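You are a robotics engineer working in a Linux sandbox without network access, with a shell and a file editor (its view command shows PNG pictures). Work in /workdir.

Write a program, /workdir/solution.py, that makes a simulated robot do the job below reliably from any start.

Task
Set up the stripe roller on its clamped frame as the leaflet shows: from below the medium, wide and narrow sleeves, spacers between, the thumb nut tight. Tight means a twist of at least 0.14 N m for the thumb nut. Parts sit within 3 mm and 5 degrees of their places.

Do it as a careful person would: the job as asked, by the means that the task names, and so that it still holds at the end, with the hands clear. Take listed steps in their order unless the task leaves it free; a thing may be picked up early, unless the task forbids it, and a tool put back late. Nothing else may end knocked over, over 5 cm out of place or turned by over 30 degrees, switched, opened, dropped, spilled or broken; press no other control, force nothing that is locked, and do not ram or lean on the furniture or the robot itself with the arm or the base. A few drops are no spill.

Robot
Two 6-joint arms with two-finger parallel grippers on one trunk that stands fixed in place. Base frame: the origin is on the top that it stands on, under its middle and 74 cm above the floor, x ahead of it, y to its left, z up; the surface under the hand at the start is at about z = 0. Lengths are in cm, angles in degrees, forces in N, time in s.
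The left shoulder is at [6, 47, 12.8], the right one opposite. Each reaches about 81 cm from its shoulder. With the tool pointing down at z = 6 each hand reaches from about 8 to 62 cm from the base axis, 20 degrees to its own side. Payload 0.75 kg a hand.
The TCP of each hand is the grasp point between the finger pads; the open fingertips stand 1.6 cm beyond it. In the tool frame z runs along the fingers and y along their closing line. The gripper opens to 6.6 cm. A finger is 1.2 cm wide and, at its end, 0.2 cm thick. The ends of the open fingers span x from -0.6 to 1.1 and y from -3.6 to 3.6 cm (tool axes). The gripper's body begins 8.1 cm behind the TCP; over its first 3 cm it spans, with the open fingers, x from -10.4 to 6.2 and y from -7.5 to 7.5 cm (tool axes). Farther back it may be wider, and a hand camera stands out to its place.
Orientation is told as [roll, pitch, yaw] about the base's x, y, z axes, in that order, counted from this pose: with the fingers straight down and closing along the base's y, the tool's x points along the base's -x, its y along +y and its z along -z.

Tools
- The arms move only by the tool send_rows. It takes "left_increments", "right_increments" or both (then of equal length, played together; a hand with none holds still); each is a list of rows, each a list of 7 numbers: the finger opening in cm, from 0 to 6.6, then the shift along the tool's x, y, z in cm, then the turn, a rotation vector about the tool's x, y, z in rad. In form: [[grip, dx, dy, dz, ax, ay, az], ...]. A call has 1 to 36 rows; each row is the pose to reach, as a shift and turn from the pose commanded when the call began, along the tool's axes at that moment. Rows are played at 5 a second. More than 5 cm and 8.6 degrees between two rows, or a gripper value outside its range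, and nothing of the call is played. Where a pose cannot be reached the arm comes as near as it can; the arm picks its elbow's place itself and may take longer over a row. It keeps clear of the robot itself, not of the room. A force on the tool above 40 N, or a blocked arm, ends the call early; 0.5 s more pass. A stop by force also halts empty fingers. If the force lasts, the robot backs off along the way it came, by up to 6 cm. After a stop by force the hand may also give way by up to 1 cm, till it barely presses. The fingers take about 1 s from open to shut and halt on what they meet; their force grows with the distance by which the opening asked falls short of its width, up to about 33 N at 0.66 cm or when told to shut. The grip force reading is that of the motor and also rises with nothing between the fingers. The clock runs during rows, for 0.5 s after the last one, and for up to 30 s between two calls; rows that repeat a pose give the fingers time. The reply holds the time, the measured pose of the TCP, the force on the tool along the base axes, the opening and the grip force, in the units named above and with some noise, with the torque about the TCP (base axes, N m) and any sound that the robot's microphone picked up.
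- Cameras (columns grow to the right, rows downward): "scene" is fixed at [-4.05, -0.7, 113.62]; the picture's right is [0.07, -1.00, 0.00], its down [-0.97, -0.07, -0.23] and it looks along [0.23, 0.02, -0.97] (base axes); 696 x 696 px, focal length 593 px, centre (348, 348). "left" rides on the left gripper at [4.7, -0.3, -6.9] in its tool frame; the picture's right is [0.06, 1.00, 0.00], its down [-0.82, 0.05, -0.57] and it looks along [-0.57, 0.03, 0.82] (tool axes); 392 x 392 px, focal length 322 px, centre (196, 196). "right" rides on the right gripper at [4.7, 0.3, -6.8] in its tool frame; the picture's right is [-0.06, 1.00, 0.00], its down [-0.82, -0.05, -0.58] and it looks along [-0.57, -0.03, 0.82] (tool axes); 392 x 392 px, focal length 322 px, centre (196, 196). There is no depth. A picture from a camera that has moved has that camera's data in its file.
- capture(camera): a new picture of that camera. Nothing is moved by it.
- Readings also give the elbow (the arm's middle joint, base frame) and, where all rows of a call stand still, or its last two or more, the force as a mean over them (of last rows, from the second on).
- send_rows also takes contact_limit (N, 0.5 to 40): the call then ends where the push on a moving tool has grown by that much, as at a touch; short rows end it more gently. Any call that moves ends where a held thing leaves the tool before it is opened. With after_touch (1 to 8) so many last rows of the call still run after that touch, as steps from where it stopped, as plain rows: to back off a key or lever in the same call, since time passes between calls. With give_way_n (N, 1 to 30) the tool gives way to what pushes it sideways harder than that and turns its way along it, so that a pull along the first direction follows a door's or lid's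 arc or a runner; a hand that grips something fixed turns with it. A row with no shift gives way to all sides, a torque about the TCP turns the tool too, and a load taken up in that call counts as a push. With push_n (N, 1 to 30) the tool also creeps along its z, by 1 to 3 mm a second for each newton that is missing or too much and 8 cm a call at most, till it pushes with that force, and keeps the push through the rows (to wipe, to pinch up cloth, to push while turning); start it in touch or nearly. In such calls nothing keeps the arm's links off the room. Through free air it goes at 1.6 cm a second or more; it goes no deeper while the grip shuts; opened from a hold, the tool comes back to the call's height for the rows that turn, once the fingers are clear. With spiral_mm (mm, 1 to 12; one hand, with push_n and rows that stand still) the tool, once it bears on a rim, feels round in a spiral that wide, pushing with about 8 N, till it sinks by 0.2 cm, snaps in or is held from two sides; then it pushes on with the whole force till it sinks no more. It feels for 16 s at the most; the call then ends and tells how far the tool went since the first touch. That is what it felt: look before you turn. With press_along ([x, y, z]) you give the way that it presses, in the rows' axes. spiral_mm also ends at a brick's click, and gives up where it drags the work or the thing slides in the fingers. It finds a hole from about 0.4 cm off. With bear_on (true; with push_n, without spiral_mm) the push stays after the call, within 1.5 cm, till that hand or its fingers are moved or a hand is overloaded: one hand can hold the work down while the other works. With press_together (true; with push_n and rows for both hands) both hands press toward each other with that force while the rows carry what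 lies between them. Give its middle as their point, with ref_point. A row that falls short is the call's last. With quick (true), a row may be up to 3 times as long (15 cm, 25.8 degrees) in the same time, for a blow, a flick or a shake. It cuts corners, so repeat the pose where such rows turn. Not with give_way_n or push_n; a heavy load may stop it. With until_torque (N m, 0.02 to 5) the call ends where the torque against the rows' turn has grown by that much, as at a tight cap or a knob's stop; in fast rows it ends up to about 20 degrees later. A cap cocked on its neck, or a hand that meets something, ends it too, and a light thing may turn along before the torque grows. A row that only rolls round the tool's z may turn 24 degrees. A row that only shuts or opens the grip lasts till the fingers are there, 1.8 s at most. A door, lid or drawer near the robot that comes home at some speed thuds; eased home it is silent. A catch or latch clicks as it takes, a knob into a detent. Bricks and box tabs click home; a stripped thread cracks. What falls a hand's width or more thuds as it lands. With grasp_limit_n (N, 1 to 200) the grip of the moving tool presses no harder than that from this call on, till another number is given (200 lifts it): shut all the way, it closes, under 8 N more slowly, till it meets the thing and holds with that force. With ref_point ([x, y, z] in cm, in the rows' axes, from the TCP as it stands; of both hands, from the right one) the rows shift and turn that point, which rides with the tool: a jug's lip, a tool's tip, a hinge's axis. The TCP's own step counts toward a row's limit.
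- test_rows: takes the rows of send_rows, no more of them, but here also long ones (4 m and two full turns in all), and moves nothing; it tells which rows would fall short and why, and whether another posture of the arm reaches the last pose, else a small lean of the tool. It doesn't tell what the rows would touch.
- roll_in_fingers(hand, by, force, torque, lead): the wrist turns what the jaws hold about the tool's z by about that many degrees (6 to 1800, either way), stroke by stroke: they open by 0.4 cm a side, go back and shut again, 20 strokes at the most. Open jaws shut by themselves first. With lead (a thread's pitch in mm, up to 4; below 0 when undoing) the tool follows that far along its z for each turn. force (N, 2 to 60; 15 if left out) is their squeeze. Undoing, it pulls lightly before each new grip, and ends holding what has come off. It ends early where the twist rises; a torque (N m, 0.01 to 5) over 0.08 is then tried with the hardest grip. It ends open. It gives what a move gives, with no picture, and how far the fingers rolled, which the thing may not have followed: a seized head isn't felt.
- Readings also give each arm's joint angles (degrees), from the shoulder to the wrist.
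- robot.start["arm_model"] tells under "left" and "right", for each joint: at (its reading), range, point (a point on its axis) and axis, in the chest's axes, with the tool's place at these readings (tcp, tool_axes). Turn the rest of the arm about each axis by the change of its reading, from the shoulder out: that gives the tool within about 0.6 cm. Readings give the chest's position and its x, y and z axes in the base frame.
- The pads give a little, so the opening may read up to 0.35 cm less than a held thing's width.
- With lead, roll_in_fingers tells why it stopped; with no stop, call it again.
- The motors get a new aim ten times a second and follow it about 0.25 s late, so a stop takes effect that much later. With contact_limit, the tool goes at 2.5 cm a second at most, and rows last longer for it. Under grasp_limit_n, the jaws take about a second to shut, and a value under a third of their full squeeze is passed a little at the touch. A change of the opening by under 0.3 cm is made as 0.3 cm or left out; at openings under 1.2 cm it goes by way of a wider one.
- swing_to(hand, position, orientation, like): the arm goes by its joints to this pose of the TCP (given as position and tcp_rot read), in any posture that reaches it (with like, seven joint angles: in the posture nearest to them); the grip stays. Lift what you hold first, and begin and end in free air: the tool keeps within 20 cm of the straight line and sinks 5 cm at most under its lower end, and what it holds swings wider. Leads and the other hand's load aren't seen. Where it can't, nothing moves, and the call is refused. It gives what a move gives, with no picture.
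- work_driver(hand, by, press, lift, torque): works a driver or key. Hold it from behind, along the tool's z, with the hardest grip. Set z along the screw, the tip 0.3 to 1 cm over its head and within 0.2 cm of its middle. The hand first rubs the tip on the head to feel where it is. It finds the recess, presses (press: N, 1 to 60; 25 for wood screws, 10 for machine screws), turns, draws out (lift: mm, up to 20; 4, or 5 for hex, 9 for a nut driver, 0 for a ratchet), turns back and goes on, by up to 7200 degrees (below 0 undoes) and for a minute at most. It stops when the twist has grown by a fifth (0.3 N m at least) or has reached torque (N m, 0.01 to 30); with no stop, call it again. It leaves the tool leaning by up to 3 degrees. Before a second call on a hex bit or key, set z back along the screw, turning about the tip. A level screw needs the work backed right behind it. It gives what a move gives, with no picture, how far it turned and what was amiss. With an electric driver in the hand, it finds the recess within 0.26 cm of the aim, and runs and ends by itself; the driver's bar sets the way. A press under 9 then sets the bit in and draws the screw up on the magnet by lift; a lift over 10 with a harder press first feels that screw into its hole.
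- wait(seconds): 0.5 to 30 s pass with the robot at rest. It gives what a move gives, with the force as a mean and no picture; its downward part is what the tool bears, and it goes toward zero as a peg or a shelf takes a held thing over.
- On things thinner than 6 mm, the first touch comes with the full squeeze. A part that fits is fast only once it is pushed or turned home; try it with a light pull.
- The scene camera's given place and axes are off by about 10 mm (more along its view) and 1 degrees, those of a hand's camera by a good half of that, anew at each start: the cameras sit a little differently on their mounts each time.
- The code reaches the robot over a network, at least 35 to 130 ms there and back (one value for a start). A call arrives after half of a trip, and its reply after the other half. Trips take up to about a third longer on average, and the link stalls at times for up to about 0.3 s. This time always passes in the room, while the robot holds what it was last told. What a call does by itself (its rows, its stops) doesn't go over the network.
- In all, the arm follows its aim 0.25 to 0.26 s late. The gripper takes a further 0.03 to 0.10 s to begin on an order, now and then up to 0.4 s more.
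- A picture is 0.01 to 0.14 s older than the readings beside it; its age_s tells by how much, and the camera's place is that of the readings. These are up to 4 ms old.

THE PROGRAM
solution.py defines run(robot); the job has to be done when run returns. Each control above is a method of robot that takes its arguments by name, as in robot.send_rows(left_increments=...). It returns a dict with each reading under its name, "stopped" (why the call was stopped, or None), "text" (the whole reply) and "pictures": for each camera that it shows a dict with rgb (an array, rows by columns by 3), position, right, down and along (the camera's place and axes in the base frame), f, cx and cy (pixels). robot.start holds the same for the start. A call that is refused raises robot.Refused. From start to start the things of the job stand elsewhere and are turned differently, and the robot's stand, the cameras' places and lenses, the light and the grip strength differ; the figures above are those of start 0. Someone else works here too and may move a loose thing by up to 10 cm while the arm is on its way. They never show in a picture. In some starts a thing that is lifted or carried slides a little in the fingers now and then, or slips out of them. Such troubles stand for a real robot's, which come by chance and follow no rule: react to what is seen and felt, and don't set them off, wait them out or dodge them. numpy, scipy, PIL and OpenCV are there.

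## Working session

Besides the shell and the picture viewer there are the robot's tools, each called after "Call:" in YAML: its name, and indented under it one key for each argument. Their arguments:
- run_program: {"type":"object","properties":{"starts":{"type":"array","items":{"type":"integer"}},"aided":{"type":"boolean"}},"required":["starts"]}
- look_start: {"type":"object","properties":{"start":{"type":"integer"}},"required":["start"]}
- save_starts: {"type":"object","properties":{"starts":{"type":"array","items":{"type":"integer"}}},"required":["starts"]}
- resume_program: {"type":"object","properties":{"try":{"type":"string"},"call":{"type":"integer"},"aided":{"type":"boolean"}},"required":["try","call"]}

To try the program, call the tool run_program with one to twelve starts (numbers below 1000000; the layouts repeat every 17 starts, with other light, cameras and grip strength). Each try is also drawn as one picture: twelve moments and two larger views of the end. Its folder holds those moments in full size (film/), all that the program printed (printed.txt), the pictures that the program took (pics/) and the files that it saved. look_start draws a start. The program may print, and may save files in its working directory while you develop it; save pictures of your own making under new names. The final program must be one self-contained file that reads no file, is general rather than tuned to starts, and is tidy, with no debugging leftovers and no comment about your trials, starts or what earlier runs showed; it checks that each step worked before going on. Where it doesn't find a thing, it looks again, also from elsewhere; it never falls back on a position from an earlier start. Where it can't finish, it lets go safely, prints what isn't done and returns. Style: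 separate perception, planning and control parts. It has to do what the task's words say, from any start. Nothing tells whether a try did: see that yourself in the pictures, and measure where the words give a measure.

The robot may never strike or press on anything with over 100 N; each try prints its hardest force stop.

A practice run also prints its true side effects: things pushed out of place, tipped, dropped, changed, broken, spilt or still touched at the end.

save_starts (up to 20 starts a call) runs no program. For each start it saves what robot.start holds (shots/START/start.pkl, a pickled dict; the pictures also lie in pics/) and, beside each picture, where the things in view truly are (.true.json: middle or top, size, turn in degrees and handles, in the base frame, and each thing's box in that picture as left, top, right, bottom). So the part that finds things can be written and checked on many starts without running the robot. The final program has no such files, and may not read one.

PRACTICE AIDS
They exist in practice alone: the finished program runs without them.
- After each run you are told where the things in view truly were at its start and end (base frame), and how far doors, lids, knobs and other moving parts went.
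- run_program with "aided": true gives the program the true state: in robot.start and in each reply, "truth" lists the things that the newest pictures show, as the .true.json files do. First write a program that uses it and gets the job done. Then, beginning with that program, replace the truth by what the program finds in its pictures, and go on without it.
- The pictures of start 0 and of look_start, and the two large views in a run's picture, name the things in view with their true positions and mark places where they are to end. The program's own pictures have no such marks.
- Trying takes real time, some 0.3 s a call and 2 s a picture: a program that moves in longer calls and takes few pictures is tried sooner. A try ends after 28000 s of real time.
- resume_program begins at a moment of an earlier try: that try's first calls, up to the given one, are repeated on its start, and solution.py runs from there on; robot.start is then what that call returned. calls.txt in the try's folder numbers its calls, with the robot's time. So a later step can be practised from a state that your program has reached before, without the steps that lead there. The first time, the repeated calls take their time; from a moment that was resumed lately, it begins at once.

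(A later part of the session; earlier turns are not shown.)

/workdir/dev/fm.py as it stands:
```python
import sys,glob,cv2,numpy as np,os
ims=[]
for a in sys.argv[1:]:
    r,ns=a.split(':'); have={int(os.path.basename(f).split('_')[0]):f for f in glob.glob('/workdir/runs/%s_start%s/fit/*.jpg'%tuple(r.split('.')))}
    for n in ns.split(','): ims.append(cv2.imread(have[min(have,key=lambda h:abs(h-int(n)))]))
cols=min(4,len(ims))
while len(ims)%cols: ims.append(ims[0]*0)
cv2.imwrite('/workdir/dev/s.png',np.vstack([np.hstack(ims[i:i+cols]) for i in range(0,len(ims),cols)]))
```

```bash
cd /workdir/dev; ./lg 038_start1 17 22 | grep -E "fit|WAY"; ./lg 038_start1 120 124; ./lg 038_start6 84 93| grep -v "mv\["; ./lg 038_start6 276 289 | grep -v "mv\["; ./lg 038_start4 104 122 | grep -v "mv\["; python3 fm.py 038.1:18,20,22,123 038.6:279,281,283,287 038.4:105,107,111,118
```

```text
 fit 018_left sight_part s0.89 c0.89 v1.00 d [-0.06 -0.13 -0.09] tilt [-1.24 -1.11] 0.3s
 WAYUP[18] thumb nut axis [-0.02 -0.02 1. ] level 1.3 facing 0.85 dark -0.25 False [([32.5, 10.8, 0.8], 0)]
 fit 020_left sight_part s0.01 c0.14 v1.00 d [ 0.37 -1.06 0.11] tilt [ 0.05 -0.09] 0.1s
 mv[120] l n23 travel err [ 0.28 0.12 -0.45] [ 0.9 -1. -0.7] lead [-0.27 -0.43 0.42] F [-1.4 2.7 -0.2] w 4.46
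 fit 121_left sight_part s0.57 c0.93 v1.00 d [-0.16 -0.55 -0.08] tilt [ 2.13 -0.03] 0.4s
 WAYUP[121] grey end cap axis z 1.00 s 0.58 0.69 gain 0.08 margin 0.05 True [([12.7, 7.0, 1.1], 0)]
== clear_hand call 121 sim 234 real 158
 grip[122] left 5.96 -> 5.98 0.1
 mv[123] l n4 _ err [ 0.02 -0.05 0.1 ] [-0.2 0.4 0.6] lead [ 0.13 -0.16 0.34] F [-1.9 1.2 0. ] w 5.98
>FAIL grey end cap what was taken for the grey end cap is the upturned grey end cap
== clear_hand call 123 sim 237 real 159
 grip[124] left 6.6 -> 6.57 0.1
 st[85] r calls 4 miss [-0.05 -0.08 0.03] askew 1.5 bend 124
 fit 086_right sight_part s0.84 c1.00 v1.00 d [ 0.02 -0.09 -0.02] tilt [-20.54 -53.48] 0.1s
 grip[87] right 0.0 -> 2.62 33.5
 fit 089_right sight_load s0.91 c1.00 v0.63 d [-0.1 -0.08 0.03] tilt [-21.24 -53.2 ] 0.1s
== put_down call 89 sim 198 real 200
== clear_hand call 89 sim 198 real 204
== put_down call 90 sim 203 real 206
== put_down call 91 sim 208 real 213
 grip[92] right 4.6 -> 4.62 0.0
>FAIL thumb nut there is no free way for the arm
== clear_hand call 93 sim 215 real 220
 WAYUP[277] grey end cap axis z -1.00 s 0.60 0.43 gain -0.18 margin 0.00 False [([17.6, -23.4, 1.1], 180)]
 fit 277_right find_stray s0.60 c0.98 v1.00 (array([ 17.5 , -23.2 , 2.11]), array([-0.01, 0.01, -1. ])) 1.2s [([17.6, -23.4, 1.1], 180)]
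 WAYUP[279] grey end cap axis z -1.00 s 0.56 0.39 gain -0.20 margin 0.00 False [([17.6, -23.4, 1.1], 180)]
 fit 279_right find_stray s0.56 c0.93 v1.00 (array([ 17.18, -22.93, 2.11]), array([ 0.01, 0.01, -1. ])) 1.5s [([17.6, -23.4, 1.1], 180)]
 WAYUP[281] grey end cap axis z -1.00 s 0.54 0.38 gain -0.20 margin 0.00 False [([17.6, -23.4, 1.1], 180)]
 fit 281_right find_stray s0.55 c0.98 v1.00 (array([ 17.55, -23.23, 2.12]), array([ 0.02, 0. , -1. ])) 1.2s [([17.6, -23.4, 1.1], 180)]
 WAYUP[283] grey end cap axis z -0.61 s 0.65 0.47 gain -0.18 margin 0.00 False [([17.6, -23.4, 1.1], 180)]
 fit 283_right find_stray s0.65 c1.00 v1.00 (array([ 16.33, -23.27, 2.43]), array([ 0.72, 0.34, -0.61])) 1.9s [([17.6, -23.4, 1.1], 180)]
>search_table grey end cap (array([ 16.3, -23.3, 2.4]), array([ 0.72, 0.34, -0.61])) truth [([17.6, -23.4, 1.1], 180)]
PLAN upturned grey end cap plan_relay ('right', 48, 204, 2, array([ 18., -24., 0.]), None)
== pick call 284 sim 562 real 521
 fit 287_right sight_part s0.24 c0.96 v0.96 d [0.98 0.48 0.56] tilt [-47.7 -21.29] 0.1s
 WAYUP[287] upturned grey end cap axis z 0.41 s 0.24 0.19 gain -0.07 margin 0.05 False [([17.6, -23.4, 1.1], 180)]
== clear_hand call 287 sim 601 real 534
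 grip[288] right 6.6 -> 6.59 0.0
>FAIL grey end cap the upturned grey end cap is not where it was
== clear_hand call 289 sim 604 real 536
 WAYUP[105] upturned thumb nut axis [ 0.51 0.86 -0.02] level 0.0 facing 0.32 dark 0.43 False [([41.3, -28.1, 1.4], 90)]
 fit 105_right find_stray s0.90 c1.00 v1.00 (array([ 41.34, -28.76, 1.4 ]), array([ 0.51, 0.86, -0.02])) 2.8s [([41.3, -28.1, 1.4], 90)]
 fit 107_right find_stray None 4.0s [([41.3, -28.1, 1.4], 90)]
>search_table upturned thumb nut (array([ 41.3, -28.8, 1.4]), array([ 0.51, 0.86, -0.02])) truth [([41.3, -28.1, 1.4], 90)]
PLAN thumb nut plan_part None
PLAN thumb nut plan_relay ('right', 42, -122, 58, array([ 42., -28., 0.]), None)
== pick call 108 sim 178 real 162
 fit 110_right sight_part s0.86 c1.00 v1.00 d [0.24 0.03 0.21] tilt [-29. -49.41] 0.2s
 WAYUP[110] thumb nut axis [-0.51 -0.86 -0. ] level 1.3 facing 0.52 dark 2.09 True [([41.3, -28.1, 1.4], 90)]
== clear_hand call 110 sim 209 real 170
 grip[111] right 6.36 -> 6.37 0.1
Trying again: what was taken for the thumb nut is the upturned thumb nut
== survey call 114 sim 218 real 174
 room [25.87 -2.04 -0. ] {'medium': [10.5, 14.1], 'wide': [21.7, 12.2], 'narrow': [22.0, 32.5], 'orange': [6.2, -11.1], 'blue': [16.2, -5.8], 'green': [19.0, -16.7], 'cor
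== search_table call 114 sim 218 real 175
 WAYUP[116] upturned thumb nut axis [-0.51 -0.86 0.02] level 1.6 facing 0.37 dark 1.20 False [([41.3, -28.1, 1.4], 90)]
 fit 116_right find_stray s0.92 c1.00 v1.00 (array([ 42.34, -27.04, 1.33]), array([-0.51, -0.86, 0.02])) 2.0s [([41.3, -28.1, 1.4], 90)]
 fit 118_right find_stray None 1.6s [([41.3, -28.1, 1.4], 90)]
>search_table upturned thumb nut (array([ 42.3, -27. , 1.3]), array([-0.51, -0.86, 0.02])) truth [([41.3, -28.1, 1.4], 90)]
PLAN upturned thumb nut plan_tipping ('right', -120, 59, 58, array([ 42., -28., 0.]), 1.0122909661567112)
== pick call 119 sim 229 real 183
 fit 121_right sight_part s0.81 c1.00 v1.00 d [ 0.28 -0.19 0.24] tilt [-29.3 -49.23] 0.1s
 WAYUP[121] upturned thumb nut axis [-0.51 -0.86 -0.02] level 0.0 facing 0.30 dark -0.09 False [([41.3, -28.1, 1.4], 90)]
```

View /workdir/dev/s.png

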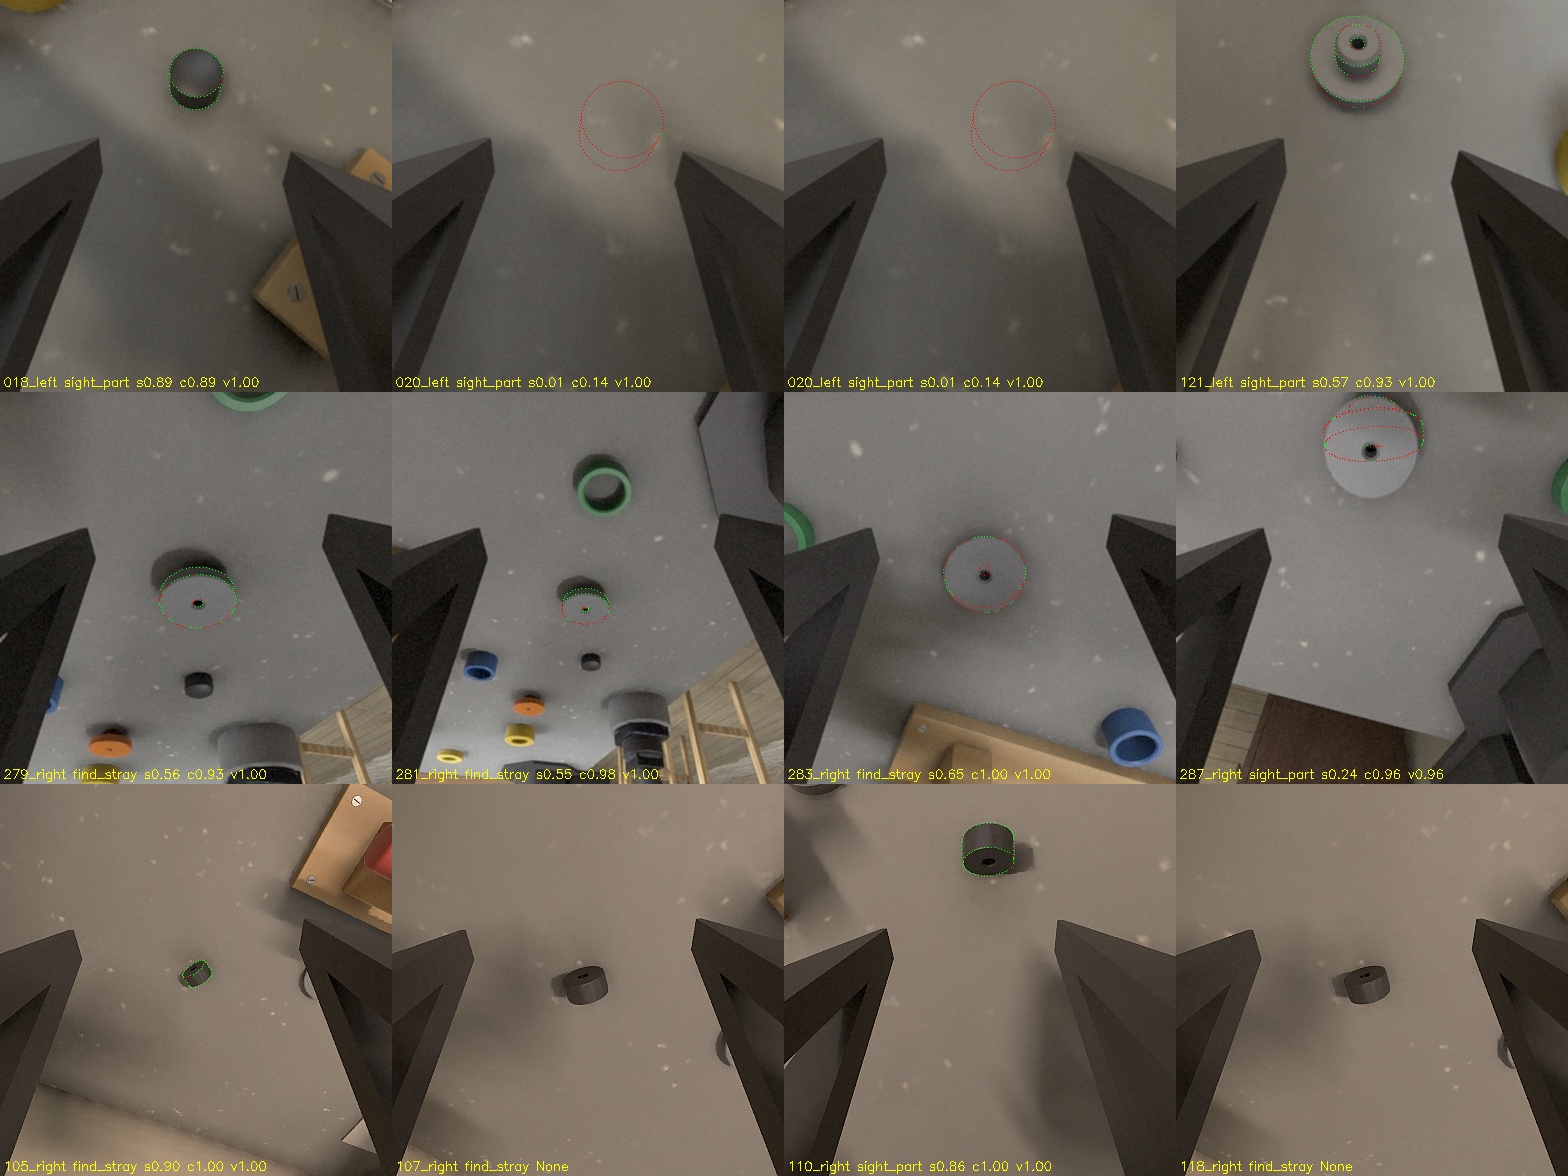

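```bash
cd /workdir/dev; ls; wc -l src/*
```

```text
__pycache__
a.txt
b.txt
base0.py
build.py
cal1.py
cal2.py
cal3.py
cal4.py
cal5.py
cams0.pkl
col.py
crop.py
dbg.py
dims.py
e.py
ed.py
ex1.py
ex2.py
ex3.py
ex4.py
fit0.py
fit1.py
fm.py
fs.py
leaf.png
lf.py
lg
lint.py
load.py
ls.py
m0.png
m1.png
m1.py
m2.py
m3.py
m4.py
m5.py
m6.py
mont.py
mounts.pkl
n1.py
n2.py
r1.py
r2.py
r3.py
resume.py
rw.py
s.png
s1.png
sc.py
sheet.py
sol.py
src
src_024
src_029
src_035
st.py
sv.py
sw.py
sw2.py
sw3.py
t1.py
t10.py
t11.py
t12.py
t13.py
t14.py
t15.py
t16.py
t17.py
t18.py
t19.py
t2.py
t20.py
t20_1.txt
t20_2.txt
t20_3.txt
t3.py
t4.py
t5.py
t6.py
t7.py
t8.py
t9.py
viz.py
zoom.py
   117 src/10_geometry.py
   141 src/20_things.py
   430 src/30_vision.py
   248 src/40_survey.py
   601 src/50_planning.py
   239 src/60_arm.py
   628 src/70_job.py
  2404 total
```

```bash
cd /workdir/dev; cat src/10_geometry* src/20_things*
```

```text
"""Set up the stripe roller on its clamped frame.

The scene camera finds the parts. One hand picks each of them, guided by its own
camera, and threads it on while the other hand's camera watches from the side.
Lengths are in cm and angles in radians, unless a name says otherwise.
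"""
from contextlib import suppress
from dataclasses import dataclass, field, replace
from functools import cached_property, lru_cache
from itertools import combinations, product

import cv2
import numpy as np
from scipy.spatial.transform import Rotation

# ======================================================================== geometry

UP = np.array([0.0, 0.0, 1.0])
DEG = np.pi / 180
FINGERS_DOWN = np.diag([-1.0, 1.0, -1.0])


def unit(v):
    return v / np.maximum(np.linalg.norm(v, axis=-1, keepdims=True), 1e-12)


def turn(rotvec):
    return Rotation.from_rotvec(rotvec).as_matrix()


def turn_vector(matrix):
    return Rotation.from_matrix(matrix).as_rotvec()


def turn_onto(a, b):
    """The smallest rotation that takes direction a to direction b."""
    normal = np.cross(a, b)
    return turn(unit(normal) * np.arctan2(np.linalg.norm(normal), a @ b))


def angle_between(a, b):
    return float(np.arctan2(np.linalg.norm(np.cross(a, b)), a @ b))


def about_y(angle):
    return np.array([[np.cos(angle), 0, np.sin(angle)], [0, 1, 0], [-np.sin(angle), 0, np.cos(angle)]])


def about_z(angle):
    return np.array([[np.cos(angle), -np.sin(angle), 0], [np.sin(angle), np.cos(angle), 0], [0, 0, 1]])


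def heading(azimuth):
    return np.array([np.cos(azimuth), np.sin(azimuth), 0.0])


def tool_axes(azimuth, tilt):
    """Fingers leaning from straight down towards the azimuth, closing level."""
    return about_z(azimuth) @ about_y(-tilt) @ FINGERS_DOWN


def box_corners(low, high):
    return np.array(list(product(*zip(low, high))), float)


class Pose:
    """A rigid placement: origin p and axes R (columns)."""

    def __init__(self, p=(0, 0, 0), R=None):
        self.p = np.array(p, float)
        self.R = np.eye(3) if R is None else R

    @property
    def axis(self):
        return self.R[:, 2]

    def __matmul__(self, other):
        return Pose(self.place(other.p), self.R @ other.R)

    def inverse(self):
        return Pose(-self.p @ self.R, self.R.T)

    def place(self, points):
        return np.asarray(points, float) @ self.R.T + self.p

    def local(self, points):
        return (np.asarray(points, float) - self.p) @ self.R

    def shifted(self, shift):
        return Pose(self.p + shift, self.R)

    def turned(self, rotation, centre):
        return Pose(centre + rotation @ (self.p - centre), rotation @ self.R)

    def towards(self, other, share):
        spin = turn(share * turn_vector(other.R @ self.R.T))
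        return Pose(self.p + share * (other.p - self.p), spin @ self.R)


def level_distance(a, b):
    return np.hypot(*(a.p - b.p)[:2])


def is_upright(pose):
    return pose.axis[2] == 1


def stands(pose):
    """Whether a pose is exactly one of standing on the table."""
    return is_upright(pose) and pose.p[2] == 0


def upright(pose, height=0.0):
    """The pose set upright by a turn about the point at some height on its axis."""
    return pose.turned(turn_onto(pose.axis, UP), pose.place(height * UP))


# ======================================================================== the things

def chamfered(*corners):
    """Section of a turned body from (radius, height, chamfer) corners, anticlockwise."""
    points = np.array(corners, float)
    section = []
    for i, (r, h, cut) in enumerate(points):
        here = np.array([r, h])
        ends = (points[i - 1, :2], points[(i + 1) % len(points), :2])
        section += [here + cut * unit(end - here) for end in ends] if cut else [here]
    return np.array(section)


def ring(bore, radius, height, inner_cut, outer_cut):
    return chamfered((bore, 0, inner_cut), (radius, 0, outer_cut),
                     (radius, height, outer_cut), (bore, height, inner_cut))


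@dataclass(frozen=True, eq=False)
class Part:
    """A turned part. Its origin is the middle of the face that is lowest on the roller."""
    name: str
    colour: str
    section: np.ndarray
    seat: float            # height of its origin on the finished roller
    entry: float           # height at which it meets what it has to fit
    grip_width: float
    grip_height: float     # height of the fingertips' middle over its origin

    @property
    def radius(self):
        return self.section[:, 0].max()

    @property
    def height(self):
        return self.section[:, 1].max()

    @property
    def waist(self):
        """The height at which it is widest."""
        return self.section[self.section[:, 0] > self.radius - 0.05, 1].mean()

    @property
    def twin(self):
        """What it is when it stands on its head: itself, if it is the same either way up."""
        return TWINS.get(self, self)

    def middle(self, pose):
        return pose.place(self.height / 2 * UP)

    def overturned(self, pose):
        """The pose of its twin in the same place."""
        return pose @ Pose(self.height * UP, about_y(np.pi))

    @property
    def opening(self):
        return min(OPEN, self.grip_width + 2.2)

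    @property
    def release(self):
        return min(OPEN, self.grip_width + 1.2)


WASHER_TOP, ROD_TIP, ROD_RADIUS = 4.27, 18.9, 0.3
FLANGE, BOSS, TUBE_LENGTH = 0.9, 1.2, 12.0
TUBE_FOOT = WASHER_TOP + FLANGE
TUBE_TOP = TUBE_FOOT + TUBE_LENGTH

CAP_SECTION = chamfered((0.34, 0, 0.13), (2.45, 0, 0.1), (2.45, FLANGE, 0.1), (1.15, FLANGE, 0),
                        (1.15, FLANGE + BOSS, 0.2), (0.34, FLANGE + BOSS, 0.13))
UPPER_CAP_SECTION = (CAP_SECTION * [1, -1] + [0, FLANGE + BOSS])[::-1]


def sleeve(name, height, seat):
    return Part(name, "yellow", ring(1.55, 2.75, height, 0.14, 0.17), seat, TUBE_TOP, 5.5,
                max(0.7, height / 2 - 0.6))


def spacer(name, colour, height, seat):
    return Part(name, colour, ring(1.55, 2.05, height, 0.14, 0.08), seat, TUBE_TOP, 4.1,
                max(0.7, height / 2 - 0.4))


GREY_CAP = Part("grey end cap", "grey", CAP_SECTION, WASHER_TOP, ROD_TIP, 2.3, 1.55)
TUBE = Part("core tube", "white", ring(1.18, 1.5, TUBE_LENGTH, 0.11, 0.08),
            TUBE_FOOT, TUBE_FOOT + BOSS, 3.0, 8.6)
MEDIUM = sleeve("medium sleeve", 2.5, TUBE_FOOT)
BLUE = spacer("blue spacer", "blue", 2.4, MEDIUM.seat + MEDIUM.height)
WIDE = sleeve("wide sleeve", 4.2, BLUE.seat + BLUE.height)
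GREEN = spacer("green spacer", "green", 1.4, WIDE.seat + WIDE.height)
NARROW = sleeve("narrow sleeve", 1.4, GREEN.seat + GREEN.height)
ORANGE_CAP = Part("orange end cap", "orange", UPPER_CAP_SECTION, TUBE_TOP - BOSS, ROD_TIP, 4.9, 1.5)
NUT = Part("thumb nut", "black", chamfered((0, 0, 0), (1.365, 0, 0), (1.325, 1.3, 0), (0, 1.3, 0)),
           TUBE_TOP + FLANGE, ROD_TIP, 2.7, 0.5)
LEAFLET_ORDER = (GREY_CAP, TUBE, MEDIUM, BLUE, WIDE, GREEN, NARROW, ORANGE_CAP, NUT)
NUT_ON_ITS_DOME = chamfered((0, 0, 0), (0.4, 0, 0), (1.325, 0.3, 0), (1.365, 1.6, 0), (0, 1.6, 0))
TWINS = {part: replace(part, name="upturned " + part.name, section=section, grip_width=width, grip_height=height)
         for part, section, width, height in ((GREY_CAP, ORANGE_CAP.section, 4.9, 1.5),
                                              (ORANGE_CAP, GREY_CAP.section, 2.3, 1.55),
                                              (NUT, NUT_ON_ITS_DOME, 2.7, 0.9))}
TWINS |= {twin: part for part, twin in TWINS.items()}
SEATED = 0.6    # a part that misses its seat stands higher than that

# The frame: origin on the table under the rod, handle along -y. Boxes are (low, high).
ROD_SECTION = chamfered((0, WASHER_TOP, 0), (ROD_RADIUS, WASHER_TOP, 0),
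                        (ROD_RADIUS, ROD_TIP, 0.07), (0, ROD_TIP, 0))
WASHER_SECTION = ring(0, 0.9, 0.15, 0, 0) + [0, WASHER_TOP - 0.15]
BOARD = ((-4.5, -22.0, 0.0), (4.5, 4.0, 1.6))
POST = ((-3.0, -18.0, 1.6), (3.0, -14.5, 13.3))
HANDLE = ((-1.4, -21.4, 9.75), (1.4, -8.8, 12.55))
WIRES = (((-0.3, -5.3, 2.0), (0.3, -4.7, 11.45)), ((-0.3, -9.0, 10.85), (0.3, -4.7, 11.45)),
         ((-0.3, -5.0, 2.0), (0.3, 0.3, 2.9)))

# The leaflet is a tent: origin at the middle of its front foot, x towards its back.
LEAFLET_HALF_WIDTH, LEAFLET_DEPTH, LEAFLET_RIDGE = 21.0, 19.3, (14.5, 26.5)

# The robot: cylinders are (radius, low, high). The arms keep within ROOM in x and y.
TRUNK_FOOT, LINK_RADIUS = (5.2, 0, 7), 4.0
MAST, HEAD = np.array([[0.0, 0.0, 7.0], [-16.0, 0.0, 62.0]]), ((-17, -5.5, 65), (-8, 5.5, 73))
ARM_FOOT = ((10.8, 0, 2), (6.5, 2, 8), (5.5, 8, 17))
FOOT_KEEP_OUT = ((10.8, 0, 13), (9.5, 13, 18))
ROOM = np.array([[-30.0, -62.5], [63.0, 75.0]])

# The hand, in tool axes.
OPEN = 6.6
FINGERTIP = np.array([0.34, 0.0, 1.6])
HAND_BOXES = (((-2.5, -7.5, -11.3), (3.5, 7.5, -8.1)),        # rail
              ((3.5, -1.2, -11.3), (6.2, 1.2, -7.5)),         # camera
              ((-10.4, -2.3, -14.5), (-3.0, 2.3, -10.0)),     # block on the far side
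              ((-2.8, -2.8, -23.0), (2.8, 2.8, -11.3)))       # wrist


def finger_slice(side, width, back):
    """Near-inner, far-inner, far-outer and near-outer corner of a finger, `back` behind its tip."""
    near, far = 0.84 + 0.19 * back, -0.16 - 0.367 * back
    inner = width / 2 + 0.1 * back
    outer = width / 2 + 0.134 + min(0.47 * back, 2.0 + 0.04 * back)
    return np.array([[x, side * y, FINGERTIP[2] - back]
                     for x, y in ((near, inner), (far, inner), (far, outer), (near, outer))])
```

```bash
cd /workdir/dev; cat src/30_vision*
```

```text
# ======================================================================== perception: pictures

# hue, hue tolerance (degrees) and least saturation after white balance
HUES = {"yellow": (57, 17, 0.4), "orange": (25, 9, 0.62), "blue": (220, 20, 0.3),
        "green": (133, 30, 0.25), "red": (2, 9, 0.45), "wood": (33, 8, 0.33)}


def ramp(x, low, high):
    return np.clip((x - low) / (high - low), 0, 1)


def lookup(image, uv):
    """Bilinear samples of an image at points of any leading shape; zero outside it."""
    flat = uv.reshape(len(uv), -1, 2).astype(np.float32)
    return cv2.remap(image, flat, None, cv2.INTER_LINEAR).reshape(uv.shape[:-1] + image.shape[2:])


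def edge_directions(channels):
    """Edge direction as a doubled angle, of length near 1 on a clear edge."""
    gx = cv2.Sobel(channels, cv2.CV_32F, 1, 0) / 8
    gy = cv2.Sobel(channels, cv2.CV_32F, 0, 1) / 8
    xx, xy, yy = (gx * gx).sum(2), (gx * gy).sum(2), (gy * gy).sum(2)
    return np.dstack([xx - yy, 2 * xy]) / (xx + yy + 0.04)[..., None]


def camera_pose(picture):
    left, _, right = np.linalg.svd(np.column_stack([picture[k] for k in ("right", "down", "along")]))
    return Pose(picture["position"], left @ right)


class View:
    """A picture, its camera's pose, and the pixels that something in front makes useless."""

    def __init__(self, picture, pose=None):
        self.rgb = np.asarray(picture["rgb"], np.float32)
        self.pose = pose or camera_pose(picture)
        self.f = picture["f"]
        self.centre = np.array([picture["cx"], picture["cy"]]) - 0.5
        self.clear = np.zeros(self.rgb.shape[:2], np.float32)
        self.clear[3:-3, 3:-3] = 1
        self._colours = {}

    def project(self, points):
        q = self.pose.local(points)
        return self.f * q[..., :2] / np.maximum(q[..., 2:], 0.5) + self.centre

    def on_level(self, uv, height):
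        """Where the rays through pixels meet a level plane."""
        uv = np.asarray(uv, float)
        rays = np.concatenate([(uv - self.centre) / self.f, np.ones_like(uv[..., :1])], -1) @ self.pose.R.T
        return self.pose.p + rays * (height - self.pose.p[2]) / np.minimum(rays[..., 2:], -1e-3)

    def without(self, hulls, margin=2):
        """The same view with the outlines of some convex bodies (corner lists) masked."""
        other = object.__new__(View)
        other.__dict__.update(self.__dict__, clear=self.clear.copy())
        for corners in hulls:
            corners = corners[self.pose.local(corners)[:, 2] > 0.5]
            if len(corners) > 2:
                outline = cv2.convexHull(np.round(self.project(corners)).astype(np.int32))
                cv2.fillConvexPoly(other.clear, outline, 0)
                cv2.polylines(other.clear, [outline], True, 0, 2 * margin + 1)
        return other

    @cached_property
    def channels(self):
        """Brightness and two colour differences, on a scale with even noise."""
        r, g, b = np.moveaxis(np.sqrt(self.rgb + 8), 2, 0)
        return cv2.GaussianBlur(np.dstack([(r + g + b) / 3, 0.8 * (r - g), 0.8 * b - 0.4 * (r + g)]),
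                                (0, 0), 0.7)

    @cached_property
    def edges(self):
        return edge_directions(self.channels)

    @cached_property
    def hsv(self):
        """Hue, saturation and value, with the commonest dull colour as grey of value 1."""
        smooth = cv2.GaussianBlur(self.rgb, (0, 0), 0.9) + 2
        value = smooth.max(2)
        dull = (smooth.min(2) > 0.68 * value) & (value > 50) & (value < 235)
        if dull.sum() < 100:
            dull[:] = True
        cast = np.median(smooth[dull] / smooth[dull].mean(1, keepdims=True), 0)
        return cv2.cvtColor((smooth / cast / np.median(value[dull])).astype(np.float32), cv2.COLOR_RGB2HSV)

    def colour(self, name):
        """How well each pixel suits a colour, from 0 to 1."""
        if name not in self._colours:
            hue, saturation, value = np.moveaxis(self.hsv, 2, 0)
            dull = 1 - ramp(saturation, 0.25, 0.4)
            if name in HUES:
                middle, tolerance, least = HUES[name]
                off = np.abs((hue - middle + 180) % 360 - 180)
                suits = (1 - ramp(off, tolerance - 3, tolerance + 3)) * ramp(saturation, least - 0.1, least + 0.05)
                if name == "yellow":    # glare bleaches it
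                    red_green = self.rgb[..., :2].min(2)
                    suits = np.maximum(suits, ramp(red_green, 215, 232) * ramp(red_green - self.rgb[..., 2], -15, 45))
            elif name == "black":
                suits = (1 - ramp(value, 0.55, 1.0)) * (1 - ramp(saturation, 0.4, 0.55))
            elif name == "white":
                suits = dull * ramp(value, 0.45, 1.3)
            elif name == "print":
                busy = cv2.GaussianBlur(np.linalg.norm(self.edges, axis=2), (0, 0), 5)
                straight = np.linalg.norm(cv2.GaussianBlur(self.edges, (0, 0), 5), axis=2)
                suits = ramp(busy - straight, 0.08, 0.25) * cv2.GaussianBlur(dull * ramp(value, 0.9, 1.3), (0, 0), 3)
            else:
                suits = dull * ramp(value, 0.15, 0.4)
            self._colours[name] = suits.astype(np.float32)
        return self._colours[name]


# ======================================================================== perception: shapes

class Shape:
    """Turned bodies on one axis, boxes, and loose straight edges, in their own frame."""

    def __init__(self, bodies=(), boxes=(), lines=(), patches=()):
        self.bodies = bodies      # (section, colour or None)
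        self.boxes = boxes        # only hide things
        self.lines = lines        # (start, end)
        self.patches = patches    # (points, colour)

    def hides(self, eye, points):
        """Which points the shape hides from the eye."""
        ray = points - eye
        ray = np.where(np.abs(ray) < 1e-9, 1e-9, ray)
        reach = 1 - 0.06 / np.linalg.norm(ray, axis=1)
        hidden = np.zeros(len(points), bool)
        for low, high in self.boxes:
            t = (np.array([low, high])[:, None] - eye) / ray
            enter, leave = t.min(0).max(1), t.max(0).min(1)
            hidden |= (enter < np.minimum(leave, reach - 0.01)) & (leave > 0)
        if not self.bodies:
            return hidden
        faces = np.vstack([np.hstack([s, np.roll(s, -1, 0)]) for s, _ in self.bodies])
        flat = np.abs(faces[:, 1] - faces[:, 3]) < 1e-6
        a, b, c, rise = (ray[:, :2] ** 2).sum(1), ray[:, :2] @ eye[:2], eye[:2] @ eye[:2], ray[:, 2]
        r0, h0, r1, _ = faces[flat].T[..., None]
        t = (h0 - eye[2]) / rise
        r = np.sqrt(np.maximum(a * t * t + 2 * b * t + c, 0))
        hidden |= ((t > 0) & (t < reach) & ((r - r0) * (r - r1) < 0)).any(0)
        r0, h0, r1, h1 = faces[~flat].T[..., None]
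        slope = (r1 - r0) / (h1 - h0)
        at_eye = r0 + slope * (eye[2] - h0)
        a, b, c = a - (slope * rise) ** 2 + 1e-9, b - at_eye * slope * rise, c - at_eye ** 2
        root = np.sqrt(np.maximum(b * b - a * c, 0))
        for t in ((-b - root) / a, (-b + root) / a):
            h = eye[2] + t * rise
            hidden |= ((root > 0) & (t > 0) & (t < reach) & ((h - h0) * (h - h1) < 0)).any(0)
        return hidden

    def outline(self, eye, f):
        """Visible edge points about 3 px apart: rows of place, direction and weight."""
        rows = []

        def add_line(start, end):
            seen = f * angle_between(start - eye, end - eye)
            count = int(np.clip(seen / 3, 1, 80))
            share = (np.arange(count)[:, None] + 0.5) / count
            rows.append(np.hstack([start + share * (end - start), np.tile([*unit(end - start), 1], (count, 1))]))

        for start, end in self.lines:
            add_line(np.array(start, float), np.array(end, float))
        facing, away = np.arctan2(eye[1], eye[0]), np.hypot(eye[0], eye[1])
        for section, _ in self.bodies:
            step = np.roll(section, -1, 0) - section
            normal = unit(np.column_stack([step[:, 1], -step[:, 0]]))
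            for i, (r, h) in enumerate(section):
                if r <= 0:
                    continue
                count = int(np.clip(2 * r * f / np.hypot(away, eye[2] - h), 12, 120))
                angle = np.arange(count) * 2 * np.pi / count
                to_eye = np.column_stack([away * np.cos(angle) - r, np.full(count, eye[2] - h)])
                before, after = to_eye @ normal[i - 1] > 0, to_eye @ normal[i] > 0
                at_wall = min(abs(normal[i - 1, 1]), abs(normal[i, 1])) < 0.1
                weight = np.where(before != after, 1.0, 0.4 * (before & at_wall))
                cos, sin, zero = np.cos(angle + facing), np.sin(angle + facing), np.zeros(count)
                rows.append(np.column_stack([r * cos, r * sin, zero + h, -sin, cos, zero, weight])[weight > 0])
                if normal[i, 0] > 0.99 and away > r:
                    for side in (-1, 1):
                        out = heading(facing + side * np.arccos(r / away))
                        add_line(r * out + h * UP, (r + step[i, 0]) * out + (h + step[i, 1]) * UP)
        rows = np.vstack(rows)
        return rows[~self.hides(eye, rows[:, :3])]

    def surface(self, eye):
        """Visible points on the faces, by colour."""
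        found = list(self.patches)
        around = np.array([heading(a) for a in np.arange(16) * np.pi / 8])
        for section, colour in self.bodies:
            spots = [a + (b - a) * (k + 0.5) / n for a, b in zip(section, np.roll(section, -1, 0))
                     for n in [int(np.linalg.norm(b - a) / 1.5 + 0.85)] for k in range(n)]
            if colour:
                found.append((np.vstack([r * around + h * UP for r, h in spots if r > 0]), colour))
        return [(points[~self.hides(eye, points)], colour) for points, colour in found]


def loop(corners):
    return list(zip(corners, np.roll(corners, -1, 0)))


def top_of(box):
    return box_corners(*box)[[1, 3, 7, 5]]


def spread(corners, count=5):
    """Points inside a parallelogram."""
    shares = (np.arange(count) + 0.5) / count
    return np.array([corners[0] + u * (corners[1] - corners[0]) + v * (corners[3] - corners[0])
                     for u, v in product(shares, shares)])


def part_shape(part):
    return Shape([(part.section, part.colour)])


def roller_shape(fitted):
    """The frame with the parts that are on its rod."""
    bodies = [(ROD_SECTION, None), (WASHER_SECTION, None)]
    bodies += [(part.section + [0, part.seat], part.colour) for part in fitted]
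    handle = np.array([[0, y, HANDLE[1][2] + 0.02] for y in (-10.5, -11.5, -12.5, -13.5, -19.0, -20.0)])
    return Shape(bodies, (POST, HANDLE), loop(top_of(BOARD)) + loop(top_of(POST)),
                 [(spread(top_of(BOARD)), "wood"), (spread(top_of(POST), 3), "wood"), (handle, "red")])


def stack_shape(fitted):
    """The parts on the rod without it: until the upper cap is on they may lean a little."""
    return Shape([(part.section + [0, part.seat], part.colour) for part in fitted])


def leaflet_page():
    (back, high), half = LEAFLET_RIDGE, LEAFLET_HALF_WIDTH
    return np.array([[0, -half, 0], [0, half, 0], [back, half, high], [back, -half, high]], float)


def fingers_shape(width):
    """The edges of both fingers that their own camera sees."""
    lines = []
    for side in (-1, 1):
        tip, near, far = (finger_slice(side, width, back) for back in (0, 2.3, 5.5))
        lines += [(tip[0], tip[1]), (tip[1], far[1]), (tip[3], near[3]), (tip[0], near[0])]
    return Shape(lines=lines)


def finger_hulls(tool, width):
    return [tool.place(np.vstack([finger_slice(side, width, back) for back in (0, 2, 4.5, 6, 7.5)]))
            for side in (-1, 1)]


# ======================================================================== perception: fitting

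@dataclass
class Guess:
    """Where a shape may be: spreads of shift and turn along its own axes, about a pivot."""
    pose: Pose
    shift: tuple
    tilt: float
    spin: float = 0.0
    pivot: tuple = (0, 0, 0)

    @property
    def spreads(self):
        return np.maximum([*np.broadcast_to(self.shift, 3), self.tilt, self.tilt, self.spin], 1e-5)

    def moved(self, x):
        rotation, pivot = turn(x[3:]), np.array(self.pivot, float)
        return self.pose @ Pose(x[:3] + pivot - rotation @ pivot, rotation)


@dataclass
class Fit:
    pose: Pose
    covariance: np.ndarray   # of the pivot's shift and of the turn, in base axes
    pivot: np.ndarray
    support: float           # share of the visible outline that lies on an edge
    colour: float            # how well the faces have their colour
    seen: float              # share of the outline that is in view
    length: float            # of that outline, in steps of about 3 px
    score: float

    def covariance_at(self, point):
        """Covariance of the shift at another point of the shape, and of the turn."""
        carry = np.eye(6)
        carry[:3, 3:] = np.cross(point - self.pivot, np.eye(3))
        return carry @ self.covariance @ carry.T


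def traced(view, shape, pose, pivot, screens):
    """The outline in the picture: own points, weights, pixels, normals, and how a move shifts them."""
    rows = shape.outline(pose.local(view.pose.p), view.f)
    points = pose.place(rows[:, :3])
    keep = view.pose.local(points)[:, 2] > 1
    for other, where in screens:
        keep &= ~other.hides(where.local(view.pose.p), where.local(points))
    rows, points = rows[keep], points[keep]
    uv = view.project(points)
    along = unit(view.project(points + 0.01 * rows[:, 3:6] @ pose.R.T) - uv)
    normal = np.column_stack([-along[:, 1], along[:, 0]])
    depth = view.pose.local(points)[:, 2:]
    pull = np.hstack([normal * view.f, -((uv - view.centre) * normal).sum(1, keepdims=True)]) / depth
    pull = pull @ view.pose.R.T @ pose.R
    return rows[:, :3], rows[:, 6], uv, normal, np.hstack([pull, np.cross(rows[:, :3] - pivot, pull)])


def nearest_edges(view, uv, normal, span):
    """Offset along each normal to the most fitting edge, and that edge's strength."""
    offsets = np.arange(-span - 1, span + 1.25, 0.5)
    across = np.column_stack([normal[:, 1], -normal[:, 0]])
    centres = uv[:, None] + offsets[:, None] * normal[:, None]
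    limit = np.array(view.clear.shape[::-1]) - 1
    values = sum(lookup(view.channels, np.clip(centres + k * across[:, None], 0, limit)) for k in (-1, 0, 1)) / 3
    slope = np.linalg.norm(values[:, 2:] - values[:, :-2], axis=2)
    before, here, after, offsets = slope[:, :-2], slope[:, 1:-1], slope[:, 2:], offsets[2:-2]
    peaks = here * (here >= before) * (here > after)
    best = np.arange(len(uv)), (np.sqrt(peaks) * np.exp(-0.5 * (offsets / span) ** 2)).argmax(1)
    bend = np.minimum(before[best] - 2 * here[best] + after[best], -1e-6)
    return offsets[best[1]] + 0.5 * np.clip(0.5 * (before[best] - after[best]) / bend, -1, 1), peaks[best]


def candidates(view, shape, guess, screens, count, budget):
    """Best moves from a grid over the guess's spread, and the grid's step in pixels."""
    points, weight, uv, normal, jacobian = traced(view, shape, guess.pose, guess.pivot, screens)
    near = np.flatnonzero((np.abs(uv - view.centre) < view.centre + 30).all(1))
    if len(near) < 8:
        return [], 0
    near = near[np.linspace(0, len(near) - 1, min(len(near), 150)).astype(int)]
    points, weight, normal = points[near], weight[near], normal[near]
    scaled = jacobian[near] * guess.spreads
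    power, modes = np.linalg.eigh(scaled.T @ scaled / len(near))
    sizes, step = np.sqrt(np.maximum(power, 1e-9)), 1.5
    while np.prod(2 * np.floor(2.6 * sizes / step) + 1) > budget:
        step *= 1.1
    axes = [np.arange(-n, n + 1) * step / size for size in sizes for n in [int(2.6 * size / step)]]
    grid = np.stack(np.meshgrid(*axes), -1).reshape(-1, 6)
    grid = grid[(grid ** 2).sum(1) < 9]
    moves = grid @ modes.T * guess.spreads
    edges = cv2.GaussianBlur(view.edges * view.clear[..., None], (0, 0), 0.6 * step)
    wanted = np.column_stack([normal[:, 0] ** 2 - normal[:, 1] ** 2, 2 * normal[:, 0] * normal[:, 1]])
    wanted *= weight[:, None] / weight.sum() * max(1.0, 0.5 * step)
    faces = [face for face in shape.surface(guess.pose.local(view.pose.p)) if len(face[0])]
    to_camera, pivot = view.pose.inverse() @ guess.pose, np.array(guess.pivot, float)
    scores = -0.004 * (grid ** 2).sum(1)
    for start in range(0, len(grid), 4000):
        chunk = slice(start, start + 4000)
        spins = (to_camera.R @ turn(moves[chunk, 3:])).astype(np.float32)
        origins = to_camera.place(moves[chunk, :3] + pivot).astype(np.float32)

        def pixels(own):
            q = (own - pivot).astype(np.float32) @ spins.transpose(0, 2, 1) + origins[:, None]
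            return q[..., :2] / np.maximum(q[..., 2:], 0.5) * np.float32(view.f) + view.centre.astype(np.float32)

        scores[chunk] += lookup(edges, pixels(points)).reshape(len(spins), -1) @ wanted.ravel()
        for own, colour in faces:
            suits = lookup(view.colour(colour) * view.clear, pixels(own[::len(own) // 30 + 1]))
            scores[chunk] += 0.4 * suits.mean(1) / len(faces)
    best = []
    for _ in range(count):
        k = scores.argmax()
        if np.isfinite(scores[k]):
            best.append(moves[k])
            scores[np.linalg.norm((grid - grid[k]) * sizes, axis=1) < 1.8 * step] = -np.inf
    return best, step


def refine(view, shape, guess, x, span, screens):
    """Pull the outline onto the picture's edges, starting from move x."""
    prior = np.diag(guess.spreads ** -2.0)
    spans = [s for s in (12, 9, 7, 5, 4, 3, 2.5) if s <= span] + [2, 2, 1.5, 1.5]
    for span in spans:
        pose = guess.moved(x)
        _, weight, uv, normal, jacobian = traced(view, shape, pose, guess.pivot, screens)
        clear = lookup(view.clear, uv) > 0.99 if len(uv) else np.zeros(0, bool)
        if clear.sum() < 8:
            return None
        seen = weight[clear].sum() / weight.sum()
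        weight, jacobian = weight[clear], jacobian[clear]
        offset, strength = nearest_edges(view, uv[clear], normal[clear], span)
        sure = ramp(strength, 0.06, 0.25)
        trust = weight * sure * min(1.0, 60 / weight.sum()) / 0.35 ** 2
        change = np.zeros(6)
        for _ in range(5):
            miss = offset - jacobian @ change
            robust = trust / (1 + (miss / (0.28 * span)) ** 2)
            information = jacobian.T @ (jacobian * robust[:, None]) + prior
            change += np.linalg.solve(information, jacobian.T @ (robust * miss) - prior @ (x + change))
        x = x + change
    pose = guess.moved(x)
    support = float(weight @ (sure * np.exp(-(miss / 1.0) ** 2)) / weight.sum())
    suits = []
    for own, colour in shape.surface(pose.local(view.pose.p)):
        uv = view.project(pose.place(own))
        if len(uv):
            suits += list(lookup(view.colour(colour), uv)[lookup(view.clear, uv) > 0.99])
    colour = float(np.mean(suits)) if suits else 0.5
    to_base = np.kron(np.eye(2), pose.R)
    score = (support + 0.4 * colour) * min(1.0, seen / 0.5) ** 0.25 - 0.004 * x @ prior @ x
    return Fit(pose, to_base @ np.linalg.inv(information) @ to_base.T, pose.place(guess.pivot),
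               support, colour, seen, weight.sum(), score)


def best_fit(fits):
    return max(filter(None, fits), key=lambda fit: fit.score, default=None)


def best_seen(fits):
    """Among fits from several views."""
    return max(filter(None, fits), key=lambda fit: fit.support * fit.seen, default=None)


def fit_shape(view, shape, guess, screens=(), count=4, budget=40000):
    """The best fit of a shape near a guess, or None. Screens are (shape, pose) in front of it."""
    moves, step = candidates(view, shape, guess, screens, count, budget)
    return best_fit(refine(view, shape, guess, x, 1.5 * step + 1, screens) for x in moves)


def fit_with_care(view, shape, guess, screens=()):
    """The same, but a weak fit is bettered by a finer search and by searches round what that finds."""
    best = fit_shape(view, shape, guess, screens)
    for count in range(4):
        if not best or best.support > 0.75:
            break
        fit = fit_shape(view, shape, guess, screens, count=12, budget=150000)
        if fit and fit.score > best.score + 0.02:
            best = fit
        elif count or np.max(guess.shift) < 0.8:
            break
        guess = replace(guess, pose=best.pose, shift=np.minimum(guess.shift, 0.8))
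    return best
```

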